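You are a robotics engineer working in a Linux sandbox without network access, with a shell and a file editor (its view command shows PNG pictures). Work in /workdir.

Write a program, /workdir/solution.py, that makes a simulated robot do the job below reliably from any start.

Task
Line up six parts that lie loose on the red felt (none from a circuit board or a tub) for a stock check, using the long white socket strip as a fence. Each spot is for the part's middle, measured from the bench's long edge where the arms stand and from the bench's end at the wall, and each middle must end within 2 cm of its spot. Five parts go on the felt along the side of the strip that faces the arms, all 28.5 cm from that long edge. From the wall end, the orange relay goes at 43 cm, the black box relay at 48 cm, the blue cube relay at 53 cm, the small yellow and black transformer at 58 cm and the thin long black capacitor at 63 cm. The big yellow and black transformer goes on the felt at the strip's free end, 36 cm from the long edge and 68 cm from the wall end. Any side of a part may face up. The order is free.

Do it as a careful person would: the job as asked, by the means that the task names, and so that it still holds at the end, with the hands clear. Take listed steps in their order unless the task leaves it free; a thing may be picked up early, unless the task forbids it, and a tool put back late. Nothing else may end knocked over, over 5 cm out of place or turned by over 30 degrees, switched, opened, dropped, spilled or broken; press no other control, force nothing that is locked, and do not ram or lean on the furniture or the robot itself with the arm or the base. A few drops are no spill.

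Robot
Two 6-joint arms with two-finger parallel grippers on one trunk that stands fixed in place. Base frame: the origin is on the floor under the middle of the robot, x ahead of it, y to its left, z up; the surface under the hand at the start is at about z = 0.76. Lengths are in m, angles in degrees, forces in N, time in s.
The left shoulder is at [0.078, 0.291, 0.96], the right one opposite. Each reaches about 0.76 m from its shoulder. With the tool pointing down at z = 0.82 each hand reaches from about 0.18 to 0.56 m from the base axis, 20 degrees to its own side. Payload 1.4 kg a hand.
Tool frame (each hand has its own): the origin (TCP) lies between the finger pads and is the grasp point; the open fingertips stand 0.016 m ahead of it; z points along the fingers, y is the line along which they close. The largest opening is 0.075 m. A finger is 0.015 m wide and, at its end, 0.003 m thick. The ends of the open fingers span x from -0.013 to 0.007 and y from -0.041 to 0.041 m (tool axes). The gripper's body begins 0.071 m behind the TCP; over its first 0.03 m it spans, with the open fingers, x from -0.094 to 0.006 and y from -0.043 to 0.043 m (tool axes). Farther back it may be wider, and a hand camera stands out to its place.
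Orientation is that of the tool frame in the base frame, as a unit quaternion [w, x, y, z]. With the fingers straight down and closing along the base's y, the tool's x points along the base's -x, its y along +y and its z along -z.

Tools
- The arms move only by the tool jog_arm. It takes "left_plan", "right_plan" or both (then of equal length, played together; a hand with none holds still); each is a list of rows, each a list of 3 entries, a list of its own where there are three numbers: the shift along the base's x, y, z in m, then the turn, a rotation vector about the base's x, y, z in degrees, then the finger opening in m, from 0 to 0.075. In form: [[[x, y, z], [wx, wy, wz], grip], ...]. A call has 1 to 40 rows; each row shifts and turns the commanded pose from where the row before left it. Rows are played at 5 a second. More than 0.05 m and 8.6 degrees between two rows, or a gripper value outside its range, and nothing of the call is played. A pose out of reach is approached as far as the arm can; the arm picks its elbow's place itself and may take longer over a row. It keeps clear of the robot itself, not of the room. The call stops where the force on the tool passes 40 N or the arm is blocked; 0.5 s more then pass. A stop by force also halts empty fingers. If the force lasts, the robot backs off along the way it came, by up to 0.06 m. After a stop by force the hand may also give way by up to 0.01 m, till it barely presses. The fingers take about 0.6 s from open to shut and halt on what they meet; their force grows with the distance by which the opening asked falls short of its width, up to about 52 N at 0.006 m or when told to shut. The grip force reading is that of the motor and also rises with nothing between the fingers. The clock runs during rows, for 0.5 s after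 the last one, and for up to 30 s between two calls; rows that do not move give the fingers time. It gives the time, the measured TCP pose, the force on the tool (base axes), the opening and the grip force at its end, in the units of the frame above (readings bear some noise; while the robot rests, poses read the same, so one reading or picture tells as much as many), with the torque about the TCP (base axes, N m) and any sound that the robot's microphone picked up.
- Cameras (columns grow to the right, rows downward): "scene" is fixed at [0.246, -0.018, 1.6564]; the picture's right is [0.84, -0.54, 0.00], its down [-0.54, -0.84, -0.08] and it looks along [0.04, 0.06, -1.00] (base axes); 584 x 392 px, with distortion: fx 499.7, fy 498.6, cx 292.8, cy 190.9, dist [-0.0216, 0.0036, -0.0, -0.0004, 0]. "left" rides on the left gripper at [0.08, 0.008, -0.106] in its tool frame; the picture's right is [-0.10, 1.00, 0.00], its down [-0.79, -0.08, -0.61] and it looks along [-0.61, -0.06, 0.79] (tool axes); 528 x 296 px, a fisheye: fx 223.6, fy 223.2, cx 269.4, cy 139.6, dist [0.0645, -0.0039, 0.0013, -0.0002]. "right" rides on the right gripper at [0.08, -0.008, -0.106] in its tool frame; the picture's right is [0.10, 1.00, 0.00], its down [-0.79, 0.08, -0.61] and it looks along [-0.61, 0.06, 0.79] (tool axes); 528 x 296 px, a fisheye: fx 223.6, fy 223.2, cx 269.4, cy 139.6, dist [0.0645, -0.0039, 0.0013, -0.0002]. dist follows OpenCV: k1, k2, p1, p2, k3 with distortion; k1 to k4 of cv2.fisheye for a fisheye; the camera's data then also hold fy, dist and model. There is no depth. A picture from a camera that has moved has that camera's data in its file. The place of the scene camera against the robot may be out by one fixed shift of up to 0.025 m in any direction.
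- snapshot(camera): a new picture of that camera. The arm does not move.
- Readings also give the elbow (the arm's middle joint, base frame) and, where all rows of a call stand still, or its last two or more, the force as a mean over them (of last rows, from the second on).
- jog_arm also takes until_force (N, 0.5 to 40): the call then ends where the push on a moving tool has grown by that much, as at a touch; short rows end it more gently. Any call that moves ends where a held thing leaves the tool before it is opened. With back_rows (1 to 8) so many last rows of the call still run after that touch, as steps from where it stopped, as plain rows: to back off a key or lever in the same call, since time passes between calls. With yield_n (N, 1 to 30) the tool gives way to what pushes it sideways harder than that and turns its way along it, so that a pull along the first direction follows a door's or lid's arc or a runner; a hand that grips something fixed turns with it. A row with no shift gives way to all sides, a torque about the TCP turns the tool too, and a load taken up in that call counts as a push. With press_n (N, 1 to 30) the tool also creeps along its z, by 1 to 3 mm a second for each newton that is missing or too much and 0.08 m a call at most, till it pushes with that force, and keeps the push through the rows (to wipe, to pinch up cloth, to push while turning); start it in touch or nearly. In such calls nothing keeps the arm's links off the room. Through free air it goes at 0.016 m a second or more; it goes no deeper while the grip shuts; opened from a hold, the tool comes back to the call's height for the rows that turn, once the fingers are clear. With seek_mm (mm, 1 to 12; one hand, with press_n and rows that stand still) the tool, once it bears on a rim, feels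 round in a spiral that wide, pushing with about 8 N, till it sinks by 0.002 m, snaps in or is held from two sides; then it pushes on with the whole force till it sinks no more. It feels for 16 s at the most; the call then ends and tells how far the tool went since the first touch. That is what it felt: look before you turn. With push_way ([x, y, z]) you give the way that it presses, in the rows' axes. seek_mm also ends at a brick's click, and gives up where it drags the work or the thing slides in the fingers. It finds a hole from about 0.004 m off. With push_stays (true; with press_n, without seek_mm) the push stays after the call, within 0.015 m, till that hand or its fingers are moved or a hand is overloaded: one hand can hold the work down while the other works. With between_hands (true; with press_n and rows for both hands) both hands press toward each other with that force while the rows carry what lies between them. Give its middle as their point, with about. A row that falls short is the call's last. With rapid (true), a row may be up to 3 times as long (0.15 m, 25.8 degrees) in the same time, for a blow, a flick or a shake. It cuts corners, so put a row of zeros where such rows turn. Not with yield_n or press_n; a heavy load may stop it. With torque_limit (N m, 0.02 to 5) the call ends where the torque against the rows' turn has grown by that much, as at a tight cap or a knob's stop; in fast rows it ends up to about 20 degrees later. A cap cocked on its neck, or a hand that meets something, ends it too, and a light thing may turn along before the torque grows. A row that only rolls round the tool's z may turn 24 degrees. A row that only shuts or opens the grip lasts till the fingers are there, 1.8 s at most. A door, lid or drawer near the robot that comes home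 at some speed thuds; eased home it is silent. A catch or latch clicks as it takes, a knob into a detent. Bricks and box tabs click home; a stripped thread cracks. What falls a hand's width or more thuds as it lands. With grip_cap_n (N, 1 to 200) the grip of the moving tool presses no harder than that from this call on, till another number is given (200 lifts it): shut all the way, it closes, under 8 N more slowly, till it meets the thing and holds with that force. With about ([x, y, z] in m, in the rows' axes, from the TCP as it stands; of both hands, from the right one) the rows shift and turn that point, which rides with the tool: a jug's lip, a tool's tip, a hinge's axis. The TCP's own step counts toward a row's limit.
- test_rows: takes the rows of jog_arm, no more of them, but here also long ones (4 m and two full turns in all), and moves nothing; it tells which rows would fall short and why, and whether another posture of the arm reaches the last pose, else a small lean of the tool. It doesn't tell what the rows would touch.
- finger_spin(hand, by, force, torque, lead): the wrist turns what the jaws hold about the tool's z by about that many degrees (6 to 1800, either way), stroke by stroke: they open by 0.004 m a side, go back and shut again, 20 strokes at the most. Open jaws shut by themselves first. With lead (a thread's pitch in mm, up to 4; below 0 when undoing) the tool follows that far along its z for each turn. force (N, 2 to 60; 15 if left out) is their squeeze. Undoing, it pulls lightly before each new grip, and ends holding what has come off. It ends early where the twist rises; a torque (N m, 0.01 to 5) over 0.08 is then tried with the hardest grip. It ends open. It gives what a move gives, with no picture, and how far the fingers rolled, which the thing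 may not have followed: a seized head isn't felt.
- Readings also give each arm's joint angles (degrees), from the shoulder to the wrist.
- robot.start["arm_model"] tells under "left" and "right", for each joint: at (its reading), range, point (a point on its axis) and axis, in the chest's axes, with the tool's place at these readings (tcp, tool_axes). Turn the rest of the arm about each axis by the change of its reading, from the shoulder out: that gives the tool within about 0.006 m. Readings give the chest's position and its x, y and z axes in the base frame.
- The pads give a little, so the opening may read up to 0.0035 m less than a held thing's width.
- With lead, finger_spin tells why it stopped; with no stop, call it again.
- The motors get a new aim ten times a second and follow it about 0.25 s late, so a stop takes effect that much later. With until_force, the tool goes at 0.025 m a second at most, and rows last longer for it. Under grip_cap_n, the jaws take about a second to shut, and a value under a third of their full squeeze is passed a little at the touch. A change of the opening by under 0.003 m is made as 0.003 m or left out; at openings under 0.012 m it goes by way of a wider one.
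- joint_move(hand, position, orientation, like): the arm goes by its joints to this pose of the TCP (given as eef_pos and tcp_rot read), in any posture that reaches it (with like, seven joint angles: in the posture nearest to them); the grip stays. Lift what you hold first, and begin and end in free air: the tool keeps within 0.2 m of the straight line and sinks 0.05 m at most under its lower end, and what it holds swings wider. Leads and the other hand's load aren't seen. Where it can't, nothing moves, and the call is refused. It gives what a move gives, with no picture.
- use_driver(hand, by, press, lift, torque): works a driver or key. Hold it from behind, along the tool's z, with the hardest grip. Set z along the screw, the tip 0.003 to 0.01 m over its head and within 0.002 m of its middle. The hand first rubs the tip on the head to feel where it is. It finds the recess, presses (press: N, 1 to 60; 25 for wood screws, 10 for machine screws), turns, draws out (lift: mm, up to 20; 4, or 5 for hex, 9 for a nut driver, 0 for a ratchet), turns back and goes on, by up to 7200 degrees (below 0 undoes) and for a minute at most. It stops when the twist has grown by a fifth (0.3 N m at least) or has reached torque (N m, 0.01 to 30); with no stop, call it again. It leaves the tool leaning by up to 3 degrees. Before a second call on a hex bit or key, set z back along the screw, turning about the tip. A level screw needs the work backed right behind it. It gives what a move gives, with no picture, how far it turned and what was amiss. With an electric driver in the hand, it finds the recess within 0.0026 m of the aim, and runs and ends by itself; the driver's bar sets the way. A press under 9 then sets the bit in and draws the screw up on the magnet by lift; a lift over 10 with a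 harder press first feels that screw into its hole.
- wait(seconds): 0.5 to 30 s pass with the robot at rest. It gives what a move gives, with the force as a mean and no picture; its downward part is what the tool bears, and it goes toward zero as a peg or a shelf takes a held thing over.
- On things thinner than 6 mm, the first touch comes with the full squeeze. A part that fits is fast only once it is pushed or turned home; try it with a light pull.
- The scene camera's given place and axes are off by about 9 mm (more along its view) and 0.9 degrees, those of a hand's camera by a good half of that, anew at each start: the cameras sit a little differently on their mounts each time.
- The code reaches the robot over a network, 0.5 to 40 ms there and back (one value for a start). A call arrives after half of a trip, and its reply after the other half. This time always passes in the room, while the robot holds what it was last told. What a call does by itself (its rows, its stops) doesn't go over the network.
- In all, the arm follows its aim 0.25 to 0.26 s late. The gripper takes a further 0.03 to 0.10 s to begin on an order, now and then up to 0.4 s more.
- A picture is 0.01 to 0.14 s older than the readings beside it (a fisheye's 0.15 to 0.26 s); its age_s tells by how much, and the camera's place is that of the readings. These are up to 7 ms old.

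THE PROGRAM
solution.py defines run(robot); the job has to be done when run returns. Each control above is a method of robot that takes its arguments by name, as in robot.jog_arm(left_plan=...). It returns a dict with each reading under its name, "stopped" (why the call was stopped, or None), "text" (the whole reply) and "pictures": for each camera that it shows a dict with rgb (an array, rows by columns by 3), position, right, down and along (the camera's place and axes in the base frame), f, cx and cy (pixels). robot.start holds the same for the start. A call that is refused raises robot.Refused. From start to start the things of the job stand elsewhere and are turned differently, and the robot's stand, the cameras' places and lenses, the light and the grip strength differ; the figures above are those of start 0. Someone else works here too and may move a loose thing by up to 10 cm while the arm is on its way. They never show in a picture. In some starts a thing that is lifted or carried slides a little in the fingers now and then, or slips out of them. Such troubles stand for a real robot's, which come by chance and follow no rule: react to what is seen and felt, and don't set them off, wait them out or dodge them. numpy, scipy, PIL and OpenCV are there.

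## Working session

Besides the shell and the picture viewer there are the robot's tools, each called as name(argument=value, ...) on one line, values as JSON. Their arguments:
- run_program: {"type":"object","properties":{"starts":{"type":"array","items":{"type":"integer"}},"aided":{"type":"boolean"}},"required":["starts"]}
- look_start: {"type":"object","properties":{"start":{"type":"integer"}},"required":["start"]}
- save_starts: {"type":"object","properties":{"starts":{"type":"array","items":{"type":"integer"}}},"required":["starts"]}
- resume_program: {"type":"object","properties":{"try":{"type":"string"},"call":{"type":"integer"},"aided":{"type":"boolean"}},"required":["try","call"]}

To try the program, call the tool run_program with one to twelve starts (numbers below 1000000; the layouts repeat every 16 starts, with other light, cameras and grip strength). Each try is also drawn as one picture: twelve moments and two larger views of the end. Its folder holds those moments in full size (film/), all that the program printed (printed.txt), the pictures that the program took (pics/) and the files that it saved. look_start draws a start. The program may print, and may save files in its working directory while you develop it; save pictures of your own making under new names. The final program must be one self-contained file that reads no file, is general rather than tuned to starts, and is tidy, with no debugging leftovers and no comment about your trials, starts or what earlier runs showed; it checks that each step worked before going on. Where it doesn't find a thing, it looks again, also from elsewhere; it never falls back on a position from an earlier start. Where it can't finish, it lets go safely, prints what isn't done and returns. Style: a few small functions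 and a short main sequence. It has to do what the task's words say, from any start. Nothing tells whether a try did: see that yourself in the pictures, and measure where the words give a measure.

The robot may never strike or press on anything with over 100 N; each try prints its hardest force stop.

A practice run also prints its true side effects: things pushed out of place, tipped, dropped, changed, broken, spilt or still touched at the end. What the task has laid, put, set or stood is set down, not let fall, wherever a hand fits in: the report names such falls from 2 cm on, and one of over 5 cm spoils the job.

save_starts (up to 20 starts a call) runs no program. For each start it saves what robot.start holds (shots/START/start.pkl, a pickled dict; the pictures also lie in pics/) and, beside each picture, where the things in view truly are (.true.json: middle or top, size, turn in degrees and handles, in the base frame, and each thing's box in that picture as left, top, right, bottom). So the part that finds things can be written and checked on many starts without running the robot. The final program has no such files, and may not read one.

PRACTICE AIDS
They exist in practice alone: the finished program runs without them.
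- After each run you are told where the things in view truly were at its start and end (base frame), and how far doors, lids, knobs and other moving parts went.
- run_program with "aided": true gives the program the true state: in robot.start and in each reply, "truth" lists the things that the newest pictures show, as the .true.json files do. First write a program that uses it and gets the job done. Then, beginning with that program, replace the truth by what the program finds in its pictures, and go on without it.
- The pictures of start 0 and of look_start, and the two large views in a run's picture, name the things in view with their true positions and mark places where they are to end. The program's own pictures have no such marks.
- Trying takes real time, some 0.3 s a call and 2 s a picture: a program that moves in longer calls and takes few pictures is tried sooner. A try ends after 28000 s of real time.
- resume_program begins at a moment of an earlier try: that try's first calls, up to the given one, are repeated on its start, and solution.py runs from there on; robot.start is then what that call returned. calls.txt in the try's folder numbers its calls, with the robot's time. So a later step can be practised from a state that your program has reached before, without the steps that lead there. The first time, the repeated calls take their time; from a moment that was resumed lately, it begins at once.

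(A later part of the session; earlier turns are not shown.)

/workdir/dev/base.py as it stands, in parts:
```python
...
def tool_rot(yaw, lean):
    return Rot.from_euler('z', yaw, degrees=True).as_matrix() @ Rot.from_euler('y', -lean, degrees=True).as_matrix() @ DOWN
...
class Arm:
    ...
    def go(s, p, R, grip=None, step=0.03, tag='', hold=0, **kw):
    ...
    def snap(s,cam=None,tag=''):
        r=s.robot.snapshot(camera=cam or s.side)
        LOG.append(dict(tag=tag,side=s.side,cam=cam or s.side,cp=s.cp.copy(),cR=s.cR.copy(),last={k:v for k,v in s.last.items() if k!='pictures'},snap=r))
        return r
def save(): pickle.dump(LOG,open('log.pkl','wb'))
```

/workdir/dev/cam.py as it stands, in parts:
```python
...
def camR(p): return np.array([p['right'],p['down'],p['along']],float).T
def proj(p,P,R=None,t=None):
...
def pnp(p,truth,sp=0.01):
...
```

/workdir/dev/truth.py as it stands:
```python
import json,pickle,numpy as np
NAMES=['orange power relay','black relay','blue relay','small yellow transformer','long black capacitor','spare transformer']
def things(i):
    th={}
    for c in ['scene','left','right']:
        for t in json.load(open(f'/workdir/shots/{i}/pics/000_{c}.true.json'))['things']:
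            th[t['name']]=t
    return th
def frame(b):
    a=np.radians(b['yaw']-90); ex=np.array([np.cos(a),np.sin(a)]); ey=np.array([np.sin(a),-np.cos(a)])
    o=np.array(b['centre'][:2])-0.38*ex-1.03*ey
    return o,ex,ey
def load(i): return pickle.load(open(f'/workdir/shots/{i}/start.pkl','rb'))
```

```bash
cd /workdir/dev; python3 - <<'E'
from cam import *
from truth import *
np.set_printoptions(precision=3,suppress=True,linewidth=170)
for i in range(16,32):
    a,b=things(i-16),things(i)
    s=load(i); p=s['pictures']['scene']
    d=max(np.abs(np.array(a[n]['centre'])-b[n]['centre']).max() for n in NAMES+['repair bench'] if n in a and n in b)
    print(i,round(d,3),p['position'],p['along'],p['f'],p['dist'], s['pictures']['left']['dist'],s['pictures']['left']['cx'], s['left_eef_pos'])
ims=[load(i)['pictures']['scene']['rgb'][:,:,::-1] for i in range(16,32)]
ims=[cv2.resize(m,None,fx=.75,fy=.75,interpolation=cv2.INTER_AREA) for m in ims]
cv2.imwrite('t.png',np.vstack([np.hstack(ims[k:k+4]) for k in range(0,16,4)]))
E
```

```text
16 0.0 [ 0.63  -0.324  1.466] [-0.432  0.455 -0.778] 454.5 [-0.022  0.004 -0.    -0.     0.   ] [ 0.065 -0.004  0.001 -0.   ] 269.4 [0.3507, 0.1828, 0.9468]
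17 0.0 [0.283 0.022 1.676] [ 0.056  0.093 -0.994] 500.1 [-0.022  0.004 -0.    -0.     0.   ] [ 0.065 -0.004  0.001 -0.   ] 269.4 [0.3405, 0.2015, 0.946]
18 0.0 [ 0.581 -0.034  1.608] [-0.306  0.117 -0.945] 389.1 [-0.022  0.004 -0.    -0.     0.   ] [ 0.065 -0.004  0.001 -0.   ] 269.4 [0.3057, 0.13, 1.0067]
19 0.0 [ 0.736 -0.097  1.486] [-0.555  0.204 -0.807] 416.3 [-0.022  0.004 -0.    -0.     0.   ] [ 0.065 -0.004  0.001 -0.   ] 269.4 [0.3642, 0.1485, 0.9469]
20 0.0 [ 0.35  -0.027  1.65 ] [-0.014  0.16  -0.987] 523.8 [-0.022  0.004 -0.    -0.     0.   ] [ 0.065 -0.004  0.001 -0.   ] 269.4 [0.3857, 0.2782, 0.9463]
21 0.0 [ 0.521 -0.001  1.628] [-0.309  0.036 -0.95 ] 400.8 [-0.022  0.004 -0.    -0.     0.   ] [ 0.065 -0.004  0.001 -0.   ] 269.4 [0.3592, 0.165, 0.9471]
22 0.0 [ 0.354 -0.044  1.657] [-0.023  0.111 -0.994] 523.8 [-0.022  0.004 -0.    -0.     0.   ] [ 0.065 -0.004  0.001 -0.   ] 269.4 [0.36, 0.1641, 0.9471]
23 0.0 [ 0.599 -0.003  1.612] [-0.217 -0.272 -0.938] 523.8 [-0.022  0.004 -0.    -0.     0.   ] [ 0.065 -0.004  0.001 -0.   ] 269.4 [0.2719, -0.0057, 0.9481]
24 0.0 [0.496 0.076 1.612] [-0.287  0.172 -0.942] 523.8 [-0.022  0.004 -0.    -0.     0.   ] [ 0.065 -0.004  0.001 -0.   ] 269.4 [0.2587, 0.347, 1.0112]
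25 0.0 [ 0.451 -0.149  1.61 ] [-0.157  0.359 -0.92 ] 523.8 [-0.022  0.004 -0.    -0.     0.   ] [ 0.065 -0.004  0.001 -0.   ] 269.4 [0.2964, 0.2616, 0.946]
26 0.0 [0.367 0.08  1.651] [-0.146 -0.08  -0.986] 436.4 [-0.022  0.004 -0.    -0.     0.   ] [ 0.065 -0.004  0.001 -0.   ] 269.4 [0.3298, 0.218, 0.981]
27 0.0 [0.424 0.065 1.659] [-0.187 -0.033 -0.982] 445.3 [-0.022  0.004 -0.    -0.     0.   ] [ 0.065 -0.004  0.001 -0.   ] 269.4 [0.3463, 0.1862, 0.9468]
28 0.0 [0.553 0.066 1.603] [-0.362 -0.139 -0.922] 446.1 [-0.022  0.004 -0.    -0.     0.   ] [ 0.065 -0.004  0.001 -0.   ] 269.4 [0.2964, 0.1545, 1.024]
29 0.0 [ 0.376 -0.084  1.635] [-0.188  0.005 -0.982] 484.1 [-0.022  0.004 -0.    -0.     0.   ] [ 0.065 -0.004  0.001 -0.   ] 269.4 [0.2738, -0.0074, 0.9482]
30 0.0 [0.472 0.017 1.606] [-0.296  0.077 -0.952] 406.1 [-0.022  0.004 -0.    -0.     0.   ] [ 0.065 -0.004  0.001 -0.   ] 269.4 [0.273, 0.1904, 1.0195]
31 0.0 [0.478 0.224 1.611] [-0.297 -0.239 -0.924] 475.5 [-0.022  0.004 -0.    -0.     0.   ] [ 0.065 -0.004  0.001 -0.   ] 269.4 [0.3659, 0.3072, 0.946]
```

View /workdir/dev/t.png

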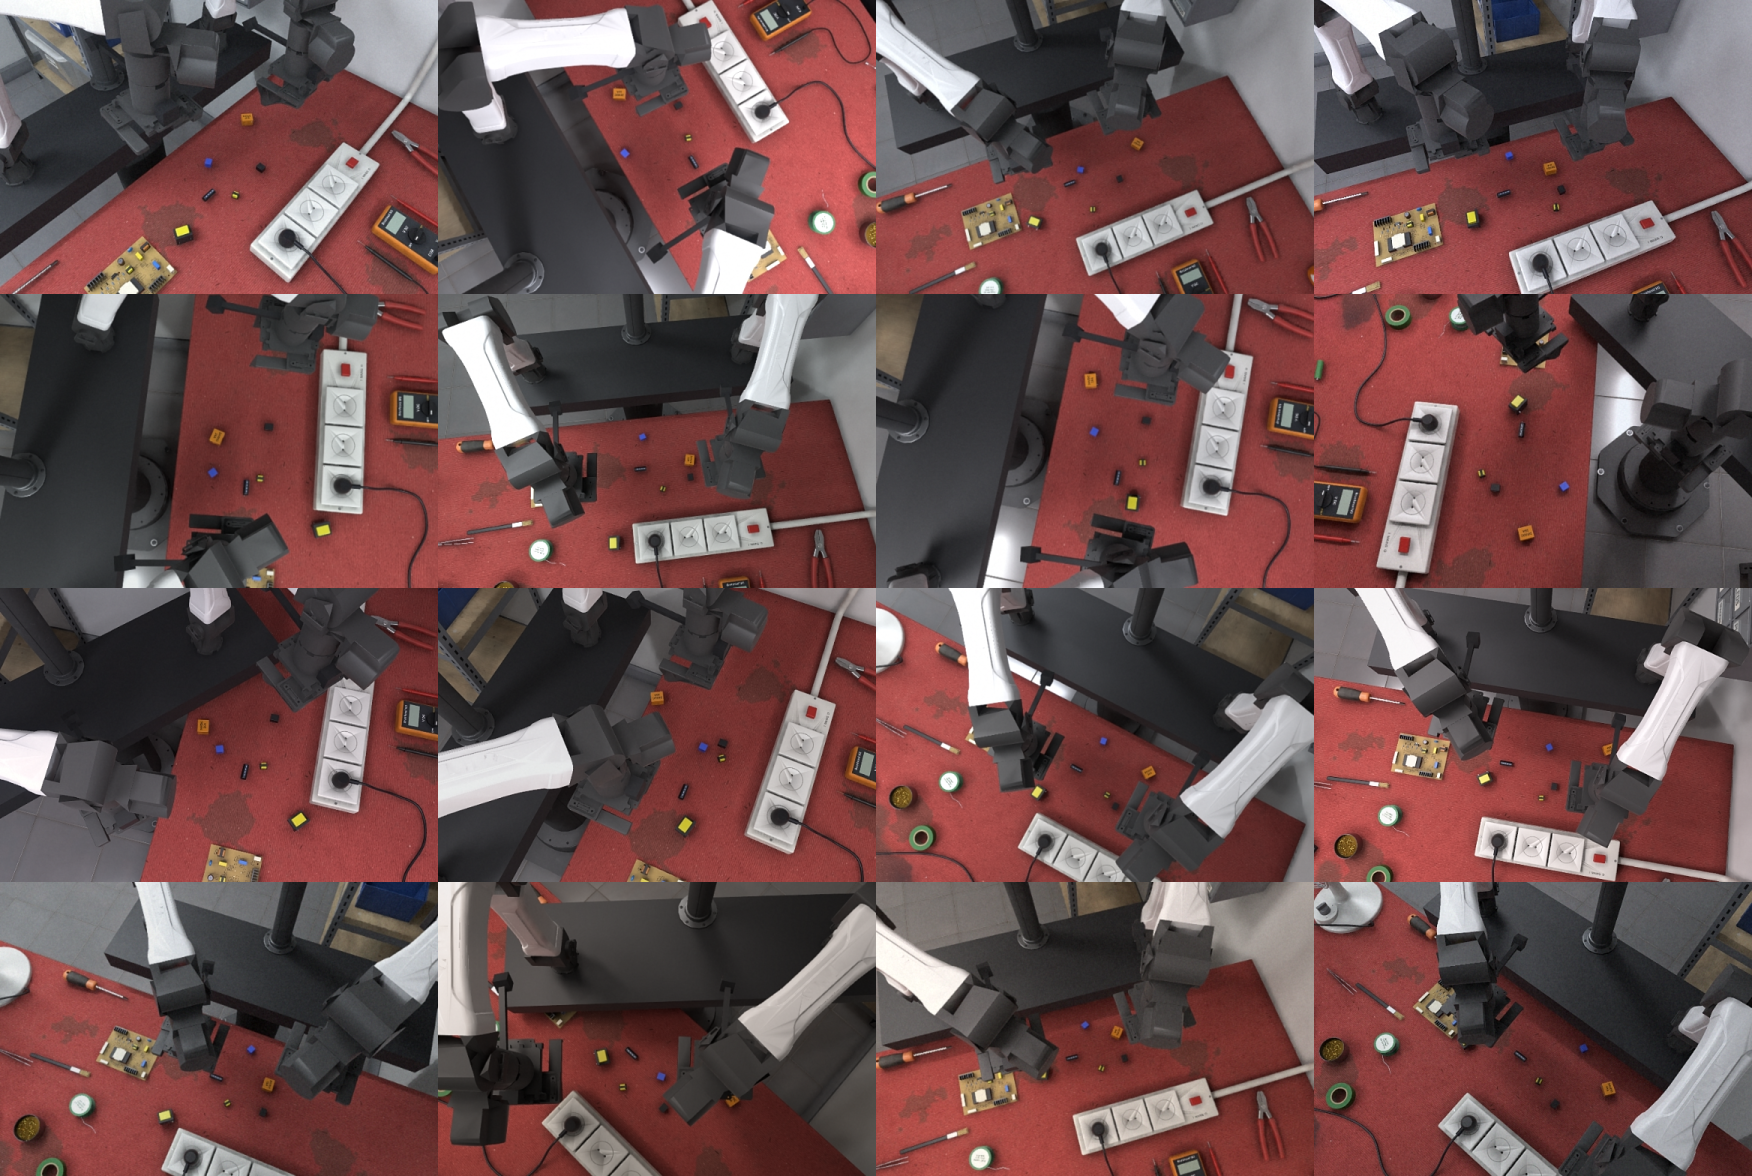

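```bash
cd /workdir/dev; python3 - <<'E'
from cam import *
from truth import *
LOG=pickle.load(open('../runs/003_start0/log.pkl','rb'))
th=things(0)
rows=[]
for n in NAMES:
    c=[]
    for e in LOG[1:]:
        p=e['snap']['pictures'][e['cam']]
        u=proj(p,th[n]['centre']); d=np.linalg.norm(np.array(th[n]['centre'])-p['position'])
        if 40<u[0]<490 and 15<u[1]<135: c.append((d,u,p))
    c.sort(key=lambda a:a[0])
    r=[]
    for d,u,p in c[:6]:
        im=cv2.getRectSubPix(p['rgb'][:,:,::-1].copy(),(80,64),(float(u[0]),float(u[1])))
        r.append(cv2.resize(im,None,fx=3.3,fy=3.3,interpolation=cv2.INTER_CUBIC))
    while len(r)<6: r.append(r[0]*0)
    rows.append(np.hstack(r))
cv2.imwrite('t.png',(255*(np.vstack(rows)/255.)**0.7).astype('uint8'))
E
```

```text
(no output)
```

View /workdir/dev/t.png

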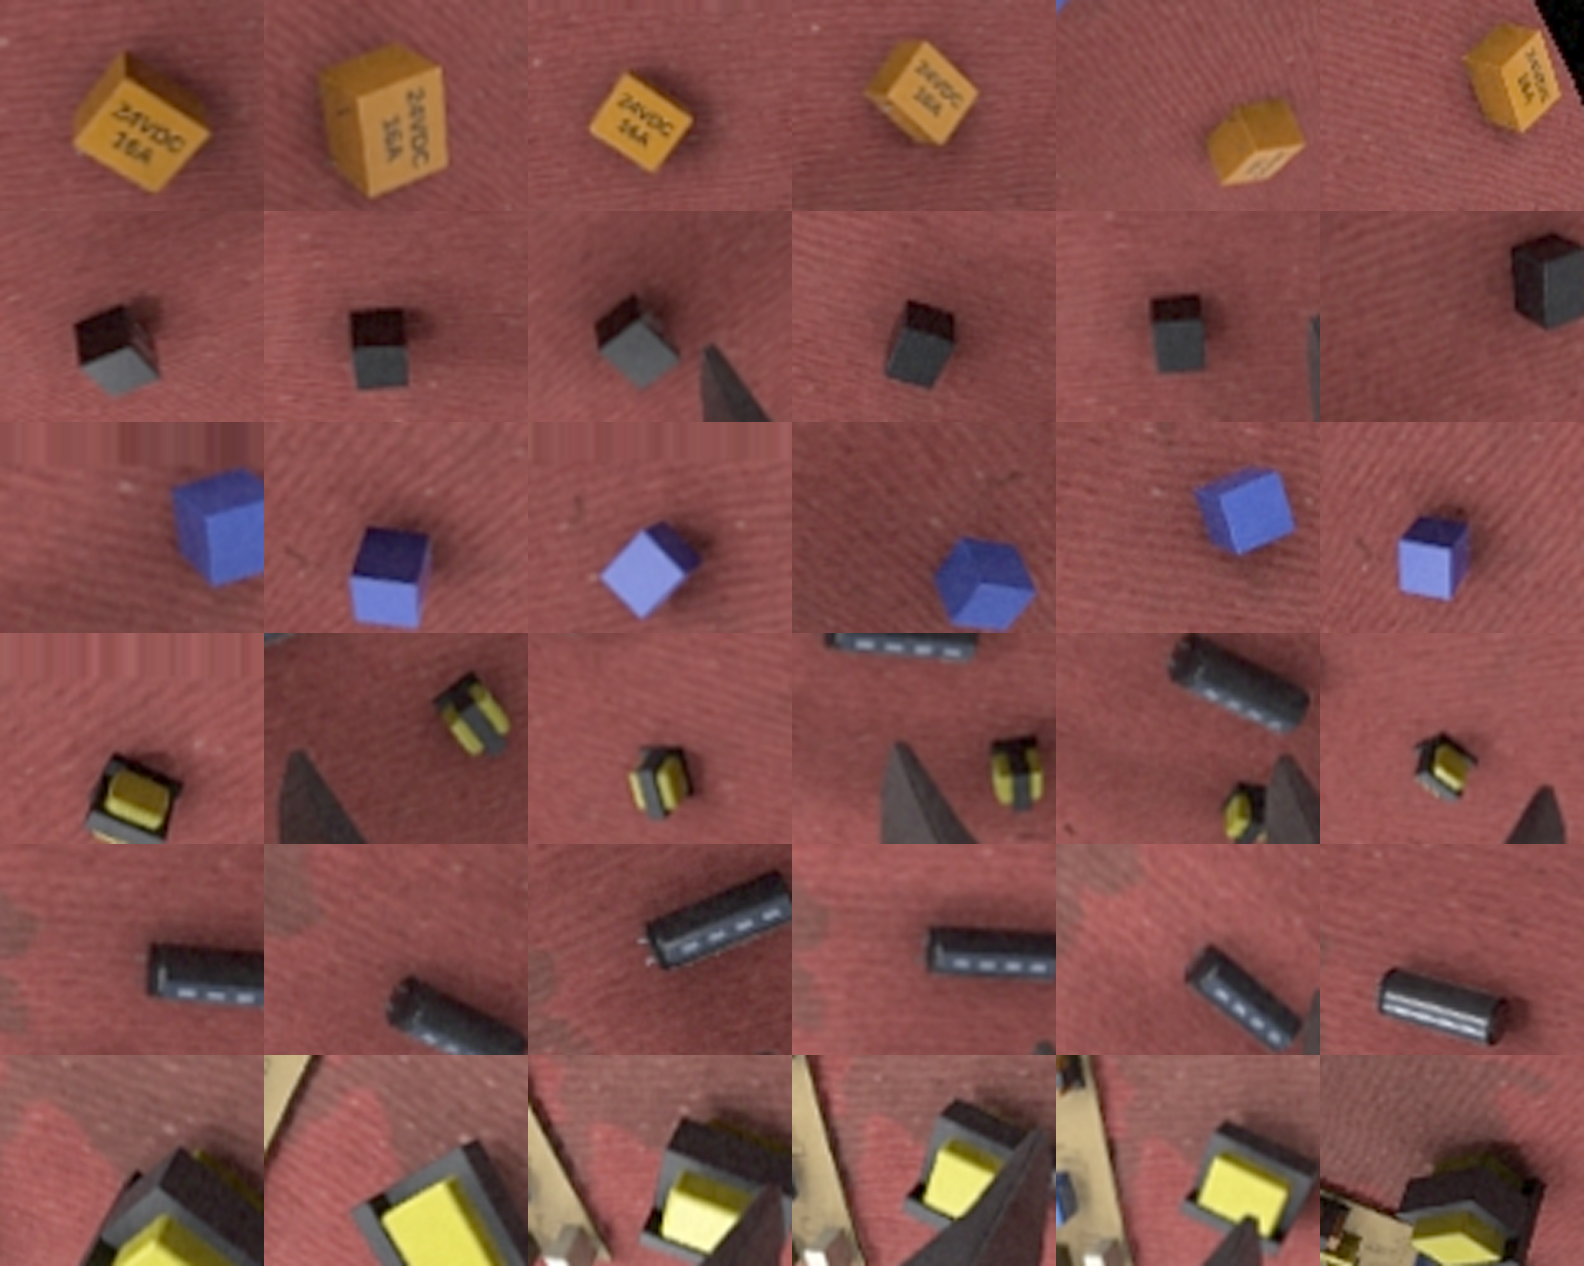

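```bash
cd /workdir/dev; python3 - <<'E'
from cam import *
from truth import *
np.set_printoptions(precision=2,suppress=True,linewidth=170)
st={}
for i in range(32):
  s=load(i); th=things(i); o,ex,ey=frame(th['repair bench'])
  for cam in ['scene','left','right']:
    p=s['pictures'][cam]; tr=json.load(open(f'../shots/{i}/pics/000_{cam}.true.json'))['things']
    x,n,r=pnp(p,tr)
    R=Rot.from_rotvec(x[:3]).as_matrix()@camR(p); t=p['position']+x[3:]
    im=cv2.GaussianBlur(p['rgb'].astype('f4'),(0,0),0.7)
    def px(P):
        u=proj(p,P,R,t).round().astype(int)
        if 3<u[0]<im.shape[1]-3 and 3<u[1]<(im.shape[0]-3 if cam=='scene' else 120): return im[u[1],u[0]]
    for nm,(a,b) in dict(felt=(.1,.30),felt2=(.1,.70),stain=(.14,.745),stain2=(.22,.31)).items():
        v=px(np.r_[o+a*ex+b*ey,.76])
        if v is not None and v[0]>1.2*v[1]: st.setdefault(nm,[]).append(v)
    for q in tr:
        if q['name'] in NAMES and 'box' in q:
            v=px(np.r_[q['centre'][:2],q['foot_top_z'][1]-.002])
            if v is not None: st.setdefault(q['name'],[]).append(v)
for k,v in st.items():
    v=np.array(v); R,G,B=v.T
    P=lambda a:np.percentile(a,[3,25,50,75,97])
    print(k,len(v),'R',P(R).round(),'G/R',P(G/R),'(G-B)/R',P((G-B)/R))
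E
```

```text
felt 60 R [ 86.  99. 109. 116. 128.] G/R [0.4  0.43 0.44 0.45 0.51] (G-B)/R [-0.02  0.    0.01  0.02  0.05]
felt2 83 R [ 53. 122. 132. 145. 169.] G/R [0.4  0.43 0.45 0.46 0.52] (G-B)/R [-0.02 -0.    0.01  0.02  0.04]
stain 76 R [ 44. 107. 114. 126. 150.] G/R [0.51 0.56 0.57 0.58 0.63] (G-B)/R [0.   0.03 0.04 0.05 0.08]
orange power relay 79 R [106. 128. 141. 154. 171.] G/R [0.59 0.62 0.65 0.66 0.73] (G-B)/R [0.24 0.33 0.35 0.39 0.43]
blue relay 80 R [44. 55. 61. 68. 95.] G/R [1.13 1.22 1.3  1.33 1.43] (G-B)/R [-2.09 -1.84 -1.66 -1.37 -0.98]
small yellow transformer 64 R [ 42.  59.  66.  83. 109.] G/R [0.88 0.91 0.94 0.97 1.03] (G-B)/R [0.26 0.4  0.49 0.52 0.6 ]
black relay 67 R [27. 34. 37. 46. 69.] G/R [0.91 0.96 0.98 1.01 1.08] (G-B)/R [-0.14 -0.09 -0.07 -0.04  0.  ]
long black capacitor 85 R [ 54.  69.  84. 104. 146.] G/R [0.87 0.97 1.01 1.03 1.08] (G-B)/R [-0.24 -0.19 -0.14 -0.1  -0.05]
stain2 39 R [ 70.  80.  85.  89. 104.] G/R [0.52 0.54 0.55 0.57 0.6 ] (G-B)/R [0.01 0.03 0.04 0.06 0.08]
spare transformer 52 R [113. 195. 213. 225. 247.] G/R [0.89 0.94 0.96 0.98 1.  ] (G-B)/R [0.24 0.52 0.62 0.7  0.74]
```

```bash
cd /workdir/dev; python3 - <<'E'
from cam import *
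from truth import *
LOG=pickle.load(open('../runs/003_start0/log.pkl','rb'))
e=LOG[9]; p=e['snap']['pictures']['left']
q=e['last']['left_tcp_rot']; Rt=Rot.from_quat([q[1],q[2],q[3],q[0]]).as_matrix(); t=np.array(e['last']['left_eef_pos'])
print((p['position']-t)@Rt)
im=(255*(p['rgb'][:,:,::-1]/255.)**0.5).astype('uint8')
outs=[]
for y in(-.0375,.0375):
    xs=np.arange(-0.11,0.04,0.00025); zs=np.arange(-0.1,0.03,0.00025)
    X,Z=np.meshgrid(xs,zs); P=np.stack([X,0*X+y,Z],-1)@Rt.T+t
    u=proj(p,P).astype('f4'); o=cv2.remap(im,u[...,0],u[...,1],cv2.INTER_CUBIC)
    for x in np.arange(-.1,.04,.02):
        c=int((x+.11)/.00025); cv2.line(o,(c,0),(c,o.shape[0]),(0,255,0),1); cv2.putText(o,'%d'%round(x*1000),(c,12),0,.45,(0,255,255))
    for z in np.arange(-.08,.03,.02):
        c=int((z+.1)/.00025); cv2.line(o,(0,c),(o.shape[1],c),(0,255,0),1); cv2.putText(o,'%d'%round(z*1000),(0,c),0,.45,(0,255,255))
    outs.append(o)
a=np.hstack(outs)
f=cv2.imread('../runs/003_start0/film/04_17s.png'); print(f.shape)
f2=cv2.imread('../runs/003_start0/film/09_40s.png')
b=np.hstack([f,f2]); b=cv2.resize(b,(a.shape[1],int(b.shape[0]*a.shape[1]/b.shape[1])))
cv2.imwrite('t.png',np.vstack([a,b]))
E
```

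```text
[ 0.08022535  0.00862891 -0.10692813]
(400, 640, 3)
```

View /workdir/dev/t.png

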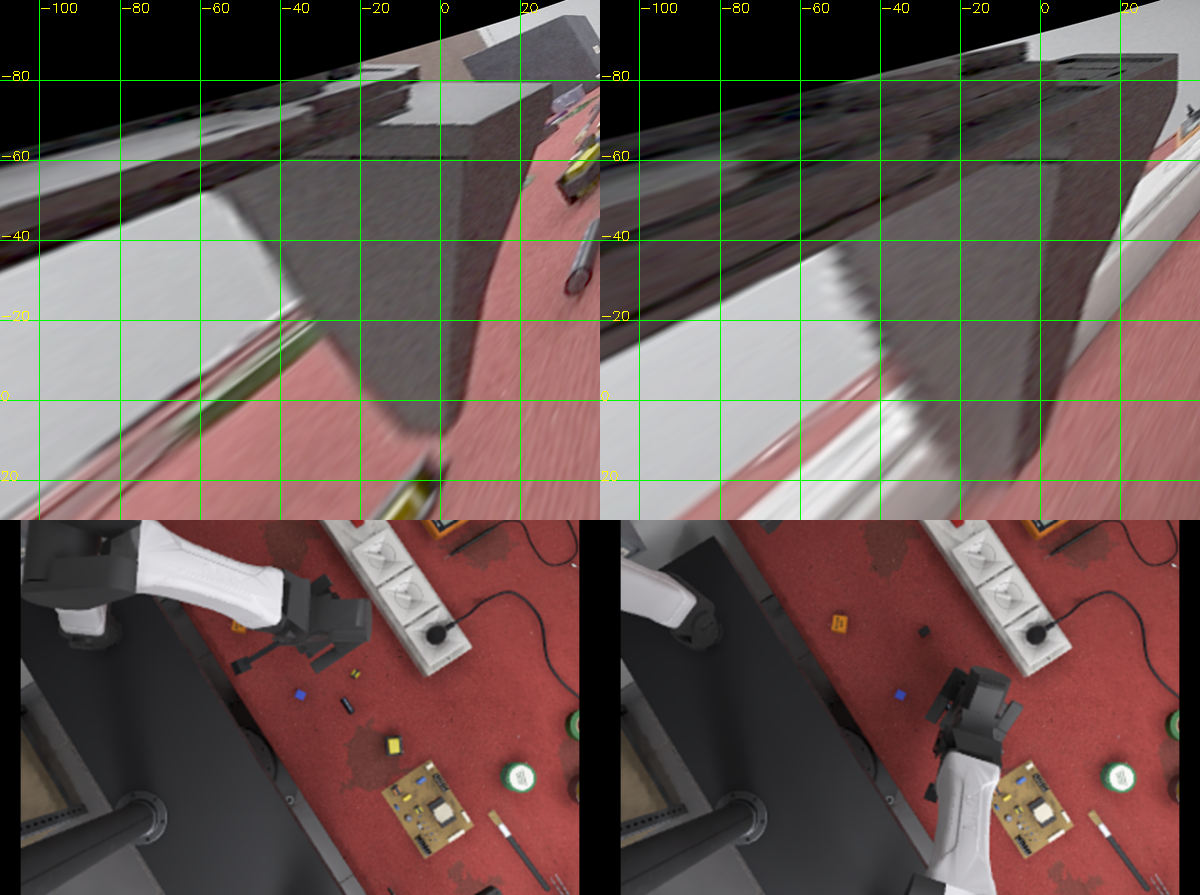

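```bash
cd /workdir/dev; cat > vis.py <<'E'
import itertools
import cv2, numpy as np
from scipy.spatial.transform import Rotation as Rot
from scipy.optimize import least_squares
FELT=0.76
SIZES={'orange power relay':(0.029,0.025,0.020),'black relay':(0.019,0.015,0.014),'blue relay':(0.016,0.015,0.015),
 'small yellow transformer':(0.015,0.012,0.013),'long black capacitor':(0.031,0.0125,0.0125),'spare transformer':(0.035,0.028,0.026)}
def outline_points(name,size):
    if 'capacitor' in name:
        a=np.linspace(0,2*np.pi,12,endpoint=False)
        return np.array([[e,np.cos(t)/2,np.sin(t)/2] for e in(-.5,.5) for t in a])*size
    return np.array(list(itertools.product((-.5,.5),repeat=3)))*size
def yawm(a):
    c,s=np.cos(a),np.sin(a); return np.array([[c,-s,0],[s,c,0],[0,0,1]])
class View:
    def __init__(s,p):
        s.p=p; s.R=np.array([p['right'],p['down'],p['along']],float).T; s.R=Rot.from_matrix(s.R).as_matrix(); s.t=np.array(p['position'],float)
        s.K=np.array([[p['f'],0,p['cx']],[0,p['fy'],p['cy']],[0,0,1]]); s.k=np.array(p['dist'],float); s.fish=p['model']=='fisheye'
        r,g,b=cv2.split(cv2.GaussianBlur(p['rgb'].astype('f4'),(0,0),0.6))
        w=((g<0.66*r)&(g-b<0.14*r)&(r>25)).astype('f4')
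        level=cv2.blur(cv2.blur(w*(r-g),(25,25)),(25,25))+1e-3*60
        level/=cv2.blur(cv2.blur(w,(25,25)),(25,25))+1e-3
        s.level=level
        ramp=lambda v,a,b:np.clip((v-a)/(b-a),0,1)
        s.solid=ramp((r-g)/level,0.6,0.15)
        s.warm=ramp((g-b)/level,0.12,0.42)
        s.blue=ramp((b-np.maximum(r,g))/level,0.05,0.35)*ramp(b/(r+1),1.2,1.5)
        s.orange=s.warm*ramp(g/(r+1),0.88,0.78)
        s.yellow=s.warm*ramp(g/(r+1),0.78,0.86)
        s.dark=s.solid*(1-s.blue)*(1-s.orange)
    def pixels(s,P):
        c=(np.asarray(P)-s.t)@s.R; k=s.k
        if s.fish:
            r=np.hypot(c[...,0],c[...,1])+1e-12; th=np.arctan2(r,c[...,2]); t2=th*th
            m=th*(1+t2*(k[0]+t2*(k[1]+t2*(k[2]+t2*k[3]))))/r
        else:
            r2=(c[...,0]**2+c[...,1]**2)/c[...,2]**2; m=(1+r2*(k[0]+r2*k[1]))/c[...,2]
        return c[...,:2]*m[...,None]*np.diag(s.K)[:2]+s.K[:2,2]
    def rays(s,px):
        px=np.asarray(px,float).reshape(-1,1,2)
        n=(cv2.fisheye.undistortPoints if s.fish else cv2.undistortPoints)(px,s.K,s.k)[:,0]
        d=np.c_[n,np.ones(len(n))]; return d/np.linalg.norm(d,axis=1,keepdims=True)
    def onto(s,d,z):
        return s.t+d*((z-s.t[2])/d[...,2])[...,None]
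    def ground(s,px,z=FELT): return s.onto(s.rays(px)@s.R.T,z)
    def patch(s,img,c,half,res,z):
        g=np.arange(-half,half+1)*res; X,Y=np.meshgrid(c[0]+g,c[1]+g)
        u=s.pixels(np.dstack([X,Y,0*X+z])).astype('f4')
        return cv2.remap(img,u[...,0],u[...,1],cv2.INTER_LINEAR)
    def layer(s,name): return s.orange if 'orange' in name else s.blue if 'blue' in name else s.dark
def fit(v,name,seed,reach=0.012,size=None,grow=0.0):
    size=np.array(SIZES[name] if size is None else size); z=FELT+size[2]/2; pts=outline_points(name,size+grow)
    c=np.array([seed[0],seed[1],z]); res=size[0]/40
    for it in range(2):
        outl=[(v.onto(pts@yawm(a).T+c-v.t,z)-c)[:,:2]/res for a in np.radians(np.arange(0,180,5))]
        h=int(np.abs(outl).max())+2; m=int(reach/res) if it==0 else 4
        if h>200: return None
        P=v.patch(v.layer(name),c,h+m,res,z)-0.5
        best=[]
        for o in outl:
            T=np.zeros((2*h+1,2*h+1),'u1'); cv2.fillConvexPoly(T,cv2.convexHull(np.round((o+h)*16).astype('i4')),1,cv2.LINE_8,4)
            S=cv2.matchTemplate(P,T.astype('f4'),cv2.TM_CCORR)
            S=cv2.GaussianBlur(S,(0,0),1.0,borderType=cv2.BORDER_REPLICATE)
            W=np.clip(S-S.max()+0.01*T.sum(),0,None); yy,xx=np.indices(S.shape)
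            best.append((S.max(),(W*xx).sum()/W.sum()-m,(W*yy).sum()/W.sum()-m,T))
        sc=np.array([b[0] for b in best]); k=int(np.argmax(sc+0.5*np.roll(sc,1)+0.5*np.roll(sc,-1))); _,dx,dy,T=best[k]
        c=c+[dx*res,dy*res,0]
    P=v.patch(v.layer(name),c,h+8,res,z); T=np.pad(T,8)
    ring=cv2.dilate(T,np.ones((17,17)))-cv2.dilate(T,np.ones((7,7)))
    return dict(c=c,yaw=5*k,inside=P[T>0].mean(),ring=P[ring>0].mean(),score=sc[k]*res*res)
E
cat > t1.py <<'E'
from vis import *
import cam
from truth import *
import time
np.set_printoptions(precision=1,suppress=True,linewidth=170)
st={}
for i in range(32):
  s=load(i)
  for c in ['scene','left','right']:
    p=s['pictures'][c]; tr=json.load(open(f'../shots/{i}/pics/000_{c}.true.json'))['things']
    x,n,r=cam.pnp(p,tr); v=View(p); v.R=Rot.from_rotvec(x[:3]).as_matrix()@v.R; v.t=v.t+x[3:]
    for q in tr:
        if q['name'] in NAMES and 'box' in q:
            f=fit(v,q['name'],q['centre'])
            if f and f['ring']<0.08 and f['inside']>0.5:
                d=(f['c']-q['centre'])@yawm(np.radians(q['yaw']))*1000
                st.setdefault((q['name'],c=='scene'),[]).append([d[0],d[1],(f['yaw']-q['yaw']+45)%90-45,abs((f['yaw']-q['yaw']+90)%180-90)<45,f['inside']*10,f['ring']*10])
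for k,a in sorted(st.items()):
    a=np.array(a); print(k,len(a),'mean',a.mean(0),'std',a.std(0))
E
time python3 t1.py
```

```text
('black relay', False) 58 mean [ -0.9   0.6 -11.9   0.1   6.7   0. ] std [ 0.7  0.7 23.9  0.3  0.4  0. ]
('black relay', True) 31 mean [0.6 0.2 0.5 0.  7.  0. ] std [1.1 1.  7.3 0.  0.5 0.1]
('blue relay', False) 56 mean [-0.2  0.  -3.3  0.8  8.2  0. ] std [ 1.3  1.  10.7  0.4  0.6  0. ]
('blue relay', True) 32 mean [0.1 0.2 0.6 1.  8.7 0. ] std [1.1 1.4 3.7 0.2 0.4 0. ]
('long black capacitor', False) 62 mean [0.8 0.5 0.2 0.  7.5 0. ] std [0.5 0.7 0.9 0.  0.4 0. ]
('long black capacitor', True) 29 mean [ 0.1  0.1 -0.3  0.   7.7  0. ] std [0.7 0.9 1.3 0.  0.3 0. ]
('orange power relay', False) 55 mean [-0.4  1.   0.1  1.   9.5  0.1] std [1.7 1.3 4.5 0.1 0.8 0.1]
('orange power relay', True) 31 mean [ 0.3  1.4 -0.2  0.9  9.7  0.1] std [1.9 1.4 3.9 0.2 0.6 0.1]
('small yellow transformer', False) 27 mean [-0.3  0.3  0.4  0.7  5.7  0. ] std [ 0.9  1.1 24.5  0.4  0.5  0. ]
('small yellow transformer', True) 26 mean [-0.1 -0.3 -1.1  1.   6.   0. ] std [ 0.6  1.  22.7  0.2  0.6  0. ]
('spare transformer', False) 52 mean [ 0.5 -0.3  0.2  0.9  7.2  0. ] std [ 1.2  1.4 13.3  0.3  0.6  0.1]
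('spare transformer', True) 24 mean [ 0.1 -1.5  0.2  1.   7.8  0.1] std [0.7 0.9 3.6 0.  0.5 0.1]
real	0m29.539s
user	0m29.496s
sys	0m0.156s
```

```bash
cd /workdir/dev; cat > kin.py <<'E'
import numpy as np
from scipy.spatial.transform import Rotation as Rot
J=[0,1,3,4,5,6]
def fk(m,q,jac=False):
    """q: 6 angles deg"""
    R=np.eye(3); t=np.zeros(3); ax=[];pt=[]
    for j,a in zip(J,q):
        w=np.array(m['axis'][j]); w=w/np.linalg.norm(w); p=np.array(m['point'][j])
        ax.append(R@w); pt.append(R@p+t+[0,0,.96])
        Q=Rot.from_rotvec(w*np.radians(a-m['at'][j])).as_matrix()
        t=t+R@(p-Q@p); R=R@Q
    P=R@m['tcp']+t+[0,0,.96]; T=R@np.array(m['tool_axes']).T
    return (P,T,np.array(ax),np.array(pt)) if jac else (P,T)
E
cat > gt.py <<'E'
from vis import *
import copy
def felt_edge(v,a,b,inward,reach=0.03):
    """pixels where the felt ends near the line a-b"""
    n=int(np.linalg.norm(b-a)/0.01); s=np.arange(-reach,reach,0.0005)
    P=np.linspace(a,b,n)[:,None]+s[None,:,None]*inward; P=np.dstack([P,np.full(P.shape[:2],FELT)])
    u=v.pixels(P).astype('f4')
    r,g,bb=cv2.split(v.p['rgb'].astype('f4')); red=(r-g)/v.level
    R=cv2.remap(red,u[...,0],u[...,1],cv2.INTER_LINEAR,borderValue=np.nan)
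    ok=cv2.remap(v.valid(),u[...,0],u[...,1],cv2.INTER_NEAREST).min(1)>0
    out=[]
    for k in np.where(ok)[0]:
        f=R[k]
        if not np.isfinite(f).all() or f[:10].mean()>0.25 or f[-10:].mean()<0.6: continue
        i=np.argmax(f>0.45)
        if i<8 or i>len(f)-20: continue
        h=0.5*(f[i+6:i+16].mean()+f[max(0,i-16):i-5].mean()); i=np.argmax(f>h)
        if i<1 or f[i+8:].min()<0.4: continue
        w=(h-f[i-1])/(f[i]-f[i-1]); out.append(u[k,i-1]*(1-w)+u[k,i]*w)
    return np.array(out).reshape(-1,2)
def valid(s):
    h,w=s.level.shape; m=np.ones((h,w),'u1')
    if s.fish:
        yy,xx=np.indices((h,w)); m[np.hypot(xx-s.K[0,2],yy-s.K[1,2])>258]=0
        cv2.fillPoly(m,[np.array([[200,112],[335,112],[440,215],[400,296],[130,296],[90,215]])],0)
    return m
View.valid=valid
def true_pose(p,th,fr,iters=3):
    v=View(p); R0,t0=v.R.copy(),v.t.copy(); o,ex,ey=fr; x=np.zeros(6)
    for it in range(iters):
        obs=[]
        for n in SIZES:
            c=np.array(th[n]['centre']); u=v.pixels(c)
            if not(8<u[0]<v.level.shape[1]-8 and 8<u[1]<v.level.shape[0]-8): continue
            f=fit(v,n,c,reach=[0.03,0.012,0.006][it])
            if f and f['ring']<0.05 and f['inside']>0.45:
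                obs.append((np.r_[c[:2],f['c'][2]],v.pixels(f['c']),np.linalg.norm(c-v.t)))
        lines=[]
        if it>0:
          if (v.t[:2]-o)@ex>0.005: lines.append((o,ey,v.rays(e)) if len(e:=felt_edge(v,o+0.03*ey,o+1.1*ey,ex,0.03))>3 else None)
          lines.append((o,ex,v.rays(e)) if len(e:=felt_edge(v,o+0.03*ex,o+0.6*ex,ey,0.03))>3 else None)
          lines=[l for l in lines if l]
        def res(x):
            v.R=Rot.from_rotvec(x[:3]).as_matrix()@R0; v.t=t0+x[3:]
            r=[x[:3]/0.06,x[3:]/0.015]
            for c,u,d in obs: r.append((v.pixels(c)-u)/(0.3+0.001*v.K[0,0]/d))
            for a,dr,rays in lines:
                nrm=np.cross(np.r_[a,FELT]-v.t,np.r_[dr,0]); nrm/=np.linalg.norm(nrm)
                r.append(rays@v.R.T@nrm*v.K[0,0]/0.8)
            return np.concatenate(r)
        s=least_squares(res,x,loss='soft_l1'); x=s.x; r=res(x)
    cov=np.linalg.inv(s.jac.T@s.jac)
    return v,x,cov,len(obs),[len(l[2]) for l in lines],np.sqrt(np.mean(r[6:]**2)) if len(r)>6 else 0
E
cat > t2.py <<'E'
from gt import *
from truth import *
import sys
np.set_printoptions(precision=1,suppress=True,linewidth=170)
run=sys.argv[1]; i=int(run.split('start')[1])
LOG=pickle.load(open(f'../runs/{run}/log.pkl','rb')); th=things(i%16); fr=frame(th['repair bench'])
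out=[]
for e in LOG:
    p=e['snap']['pictures'][e['cam']]
    for t in e['snap']['truth']: th[t['name']]=t
    v,x,cov,n,nl,r=true_pose(p,th,fr)
    tcp=np.array(e['last'][e['side']+'_eef_pos'])
    dt=x[3:]+Rot.from_rotvec(x[:3]).apply(tcp-p['position'])-(tcp-p['position'])
    sd=np.sqrt(np.diag(cov))
    out.append(dict(cam=e['cam'],x=x,cov=cov,last=e['last'],pos=p['position'],n=n,r=r))
    if len(sys.argv)<3: print(e['cam'],e['cp']*100,'rot',np.degrees(x[:3]),'dpos',x[3:]*1000,'dtcp',dt*1000,n,nl,round(r,1),'sd %.1f %.1f'%(np.degrees(sd[:3]).max(),sd[3:].max()*1e3))
pickle.dump(out,open(f'gt_{run}.pkl','wb'))
E
python3 t2.py 003_start0
```

```text
scene [25. 38. 95.] rot [-1.4  0.2  0. ] dpos [ 1.3  2.9 -0.9] dtcp [ -1.5 -13.9 -10.2] 6 [79] 0.2 sd 0.9 13.9
left [25. 38. 95.] rot [ 0.5 -1.1 -1. ] dpos [-10.4  -0.4  -2.8] dtcp [-8.6 -0.9 -1.4] 4 [22] 0.2 sd 0.6 3.4
left [30. 20. 95.] rot [ 0.8 -1.1 -1. ] dpos [-10.2   5.8  -2.4] dtcp [-8.3  6.  -1. ] 6 [11, 37] 0.3 sd 0.3 1.7
left [35. 10. 95.] rot [ 0.7 -1.1 -0.7] dpos [-11.2   5.6  -1.9] dtcp [-9.2  5.8 -0.5] 5 [35] 0.2 sd 0.4 2.2
left [35. 10. 88.] rot [ 1.1 -0.8 -1. ] dpos [-9.   1.4 -0.6] dtcp [-7.8  2.   0.3] 5 [27] 0.3 sd 0.4 1.7
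left [35. 10. 83.] rot [ 1.  -0.7 -0.9] dpos [-10.5   2.1   1.6] dtcp [-9.4  2.6  2.4] 3 [20] 0.1 sd 0.6 2.2
left [35. 10. 83.] rot [ 0.8 -0.9  0.6] dpos [-5.6  7.4  0.3] dtcp [-3.4  9.4  0.4] 3 [57] 0.2 sd 1.1 4.6
left [35. 10. 83.] rot [ 1.1 -0.4 -1.9] dpos [-10.8  -1.8  -3.6] dtcp [-8.9 -2.2 -2.4] 4 [24] 0.2 sd 0.4 1.6
left [35. 10. 83.] rot [0.9 0.1 0.7] dpos [-8.8  1.5 -3.3] dtcp [-8.9  4.1 -3.6] 4 [24] 0.2 sd 0.6 2.0
left [35. 10. 83.] rot [ 1.2 -0.9  0.7] dpos [-7.9  4.1 -5.6] dtcp [-6.3  6.5 -5.4] 4 [] 0.2 sd 1.2 4.4
left [46.  5. 83.] rot [ 2.1 -0.2 -2.4] dpos [-5.9  5.4 -3.5] dtcp [-7.9  2.7 -4.9] 2 [] 0.1 sd 3.0 9.6
left [46.  5. 90.] rot [0. 0. 0.] dpos [0. 0. 0.] dtcp [0. 0. 0.] 0 [] 0 sd 3.4 15.0
left [30.  5. 90.] rot [ 0.7 -1.3 -0.6] dpos [-3.2  4.3 -2.6] dtcp [-1.1  4.8 -1.3] 4 [44] 0.2 sd 1.5 6.8
left [30.  5. 90.] rot [-1.  -0.3 -1.7] dpos [-2.1  7.2  0.1] dtcp [-1.8  3.9  0.5] 3 [39] 0.3 sd 1.6 8.2
left [25. 20. 85.] rot [ 0.9 -0.4 -0.7] dpos [-7.9 -3.   0.1] dtcp [-7.3 -2.3  0.5] 3 [32] 0.2 sd 0.5 2.1
left [25. 38. 95.] rot [ 0.7 -1.3 -1. ] dpos [-10.4  -0.7  -5.2] dtcp [-8.  -0.8 -3.4] 4 [22] 0.2 sd 0.6 3.4
right [ 30. -20.  95.] rot [-1.9  4.1 -5. ] dpos [8.5 5.  3.6] dtcp [ 1.1 -5.2 -2. ] 5 [5] 0.2 sd 0.7 6.4
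right [35. -5. 95.] rot [-3.4  3.8 -4.8] dpos [13.5  1.6 -0. ] dtcp [  6.6 -11.4  -5.3] 6 [20] 0.2 sd 0.6 3.4
right [35. -5. 88.] rot [-3.3  3.1 -4.9] dpos [ 8.3  0.3 -0.6] dtcp [  2.8 -12.6  -5. ] 5 [] 0.3 sd 1.3 5.8
right [35. -5. 83.] rot [-0.2  0.4 -3.6] dpos [  4.6  -9.1 -13.1] dtcp [  4.4 -14.4 -13.6] 3 [8] 1.4 sd 1.7 5.8
right [35. -5. 83.] rot [-4.2  4.3 -5. ] dpos [ 6.7 -2.3  5.5] dtcp [  3.  -15.2  -2.4] 4 [47, 30] 0.3 sd 0.3 1.2
right [35. -5. 83.] rot [-3.7  2.9 -4.2] dpos [11.7 -1.  -5.1] dtcp [  3.5 -13.   -6. ] 4 [7] 0.5 sd 1.7 5.3
right [35. -5. 83.] rot [-3.   4.4 -5. ] dpos [11.4 -3.1 -1.6] dtcp [  5.4 -16.6  -9.8] 4 [11] 0.1 sd 1.1 3.4
right [35. -5. 83.] rot [0. 0. 0.] dpos [0. 0. 0.] dtcp [0. 0. 0.] 0 [] 0 sd 3.4 15.0
right [ 53. -10.  85.] rot [0. 0. 0.] dpos [0. 0. 0.] dtcp [0. 0. 0.] 0 [] 0 sd 3.4 15.0
right [46. -5. 90.] rot [-1.7  5.8 -3.4] dpos [ 6.9 -4.3 -4.1] dtcp [  3.6 -12.7 -16.7] 1 [15] 0.2 sd 3.2 14.5
right [30. -5. 90.] rot [-4.3  3.9 -4.7] dpos [12.9  0.1  3.1] dtcp [  7.7 -13.9  -3.8] 4 [26, 34] 0.3 sd 0.3 1.7
right [30. -5. 90.] rot [-4.5  3.3 -3.7] dpos [13.4  1.6  2.7] dtcp [  6.2 -10.8   0.2] 5 [46] 0.4 sd 1.1 6.0
right [ 25. -40.  95.] rot [ 1.9  4.3 -4.6] dpos [ 9.2 13.8  9.7] dtcp [ 1.6 11.5  4.5] 4 [15] 0.1 sd 0.8 8.9
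```

```bash
cd /workdir/dev; python3 - <<'E'
from kin import *
from truth import *
np.set_printoptions(precision=2,suppress=True,linewidth=170)
LOG=pickle.load(open('../runs/003_start0/log.pkl','rb')); m=load(0)['arm_model']
for e in LOG[1::2]:
    s=e['side']; q=np.array(e['last'][s+'_joint angles'])[J]; P,T=fk(m[s],q)
    r=e['last'][s+'_tcp_rot']; R=Rot.from_quat([r[1],r[2],r[3],r[0]]).as_matrix()
    p=e['snap']['pictures'][s]; C=np.array([p['right'],p['down'],p['along']]).T
    print(s,q,(P-e['last'][s+'_eef_pos'])*1000,Rot.from_matrix(T@R.T).as_rotvec(degrees=True),((p['position']-P)@T)*1000,Rot.from_matrix(T.T@C).as_rotvec(degrees=True))
P,T,ax,pt=fk(m['left'],[0,0,90,0,90,0],True); print(P,T,ax,pt*100,sep='\n')
E
```

```text
left [-18.7  -5.1 116.   68.9  90.6 -18.5] [-0.12 -0.02 -0.13] [-0.06  0.12 -0.03] [  79.77    9.36 -106.43] [-28.53 -31.44  91.67]
left [30.9 25.5 79.9 74.1 89.7 30.9] [ 0.08  0.02 -0.16] [-0.05 -0.04 -0.  ] [  79.98    8.93 -106.42] [-28.44 -31.42  91.71]
left [30.9 31.8 96.7 50.6 89.7 31. ] [-0.25 -0.13  0.13] [-0.03 -0.04 -0.13] [  79.6     9.05 -106.15] [-28.46 -31.39  91.61]
left [ 28.6  30.5 101.9  48.3  90.   58.2] [0.19 0.16 0.23] [ 0.04 -0.05 -0.06] [  79.17    8.71 -106.18] [-28.37 -31.4   91.63]
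left [ 35.3  12.2 130.7   7.6  92.7   4.8] [0.14 0.38 0.31] [-0.02  0.03  0.17] [  80.33    8.57 -106.6 ] [-28.46 -31.39  91.75]
left [33.7 29.6 89.1 32.5 96.4 11.5] [ 0.53 -0.36  0.45] [ 0.05 -0.13 -0.05] [  80.39    8.74 -106.4 ] [-28.43 -31.3   91.64]
left [36.8 40.6 73.4 82.  78.8 34.5] [-0.03  0.27  0.1 ] [ 0.02  0.11 -0.03] [  79.8     9.1  -106.17] [-28.44 -31.51  91.7 ]
left [-19.   -5.3 116.   69.1  90.4 -19. ] [0.18 0.05 0.01] [-0.02  0.06  0.  ] [  79.78    8.86 -106.1 ] [-28.48 -31.4   91.7 ]
right [36.8 31.9 69.9 77.6 89.6 36.7] [-0.16  0.08  0.08] [-0.01 -0.01 -0.01] [  79.71   -8.38 -106.37] [-30.57 -27.78  81.04]
right [37.  37.3 88.5 53.4 89.6 37. ] [-0.5  -0.06 -0.11] [-0.12  0.06  0.12] [  79.37   -8.36 -106.39] [-30.65 -27.83  81.08]
right [35.1 35.7 93.6 51.6 89.9 64.7] [-0.35 -0.17 -0.24] [ 0.08  0.06 -0.06] [  79.09   -8.41 -106.59] [-30.66 -27.82  81.02]
right [ 42.5  18.2 122.8  10.1  96.4  10.9] [-0.09  0.27  0.16] [-0.04 -0.11  0.07] [  80.24   -8.17 -106.74] [-30.54 -27.69  81.08]
right [33.2 29.  89.5 32.4 96.3 11.3] [0.03 0.2  0.06] [-0.02 -0.05  0.  ] [  79.89   -8.42 -106.45] [-30.56 -27.76  80.98]
right [36.8 39.8 74.8 80.7 78.6 34.7] [-0.02  0.46  0.08] [ 0.05 -0.01 -0.02] [  79.71   -8.58 -106.01] [-30.46 -27.84  81.  ]
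[0.57 0.3  1.24]
[[-0.  0.  1.]
 [-0.  1. -0.]
 [-1. -0. -0.]]
[[ 0.  0. -1.]
 [ 0.  1.  0.]
 [ 0.  1.  0.]
 [ 0.  1. -0.]
 [ 0. -0.  1.]
 [-1.  0.  0.]]
[[  6.    30.    91.91]
 [  8.    30.    96.  ]
 [  8.    30.   122.4 ]
 [ 32.51  30.   128.39]
 [ 39.91  30.   132.34]
 [ 43.44  30.   128.39]]
```

```bash
cd /workdir/dev; cat >> kin.py <<'E'
def ik(m,P,T,base):
    a=np.degrees(np.arctan2(P[1]-base[1],P[0]-base[0]))*m['axis'][0][2]
    q=np.array([a,30,80,50,90,0.]); rng=np.array(m['range'])[J]
    for it in range(25):
        p,t,ax,pt=fk(m,q,True)
        e=np.r_[P-p,0.3*Rot.from_matrix(T@t.T).as_rotvec()]
        if np.linalg.norm(e)<5e-4: return q
        Jm=np.r_[np.cross(ax,p-pt).T,0.3*ax.T]
        d=np.degrees(np.linalg.solve(Jm.T@Jm+1e-5*np.eye(6),Jm.T@e))
        q=np.clip(q+d*min(1,25/np.abs(d).max()),rng[:,0]+4,rng[:,1]-4)
E
cat > e2.py <<'E'
def run(robot):
    th={t['name']:t for t in robot.start['truth']}
    b=th['repair bench']; a=np.radians(b['yaw']-90); ex=np.array([np.cos(a),np.sin(a),0]); ey=np.array([np.sin(a),-np.cos(a),0])
    o=np.array(b['centre'])-0.38*ex-1.03*ey; o[2]=0.76
    A={s:Arm(robot,s) for s in('left','right')}; M=robot.start['arm_model']
    base={'left':np.array([.06,.3]),'right':np.array([.06,-.3])}
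    rg=np.random.default_rng(1)
    def park(s):
        y=-35 if (s=='left' and a<-.3) else 0 if s=='left' else -20
        A[s].go([*A[s].cp[:2],0.97],tool_rot(y,0))
        A[s].go([*(base[s]+0.24*np.array([np.cos(np.radians(y)),np.sin(np.radians(y))])),0.98],tool_rot(y,0))
    for s in A: A[s].snap()
    park('left'); park('right'); A['left'].snap('scene')
    for s in A:
        n=0
        for k in range(600):
            T=o+rg.uniform(.1,.22)*ex+rg.uniform(.45,.65)*ey
            rad=np.degrees(np.arctan2(*(T[:2]-base[s])[::-1]))
            z=[1.03,.97,.92,.87,.84][n//4]; lean=rg.uniform(-10,15) if z>.9 else rg.uniform(10,40)
            R=tool_rot(rad+rg.uniform(-60,60),lean)
            d=R@[-.34,0,.94] if z>.9 else R@[-.38,0,.92]
            c=np.array([.08,0,-.106]); h=z+(R@c)[2]-.76
            P=T+d*h/d[2]-R@c
            if (P-o)@ey<.33 or (P-o)@ex>.27 or P[0]<.26 or ik(M[s],P,R,base[s]) is None: continue
            A[s].go(P,R,hold=1); A[s].snap(); n+=1
            if n==20: break
        park(s)
    save()
E
cat base.py kin.py e2.py > ../solution.py
```

```text
(no output)
```

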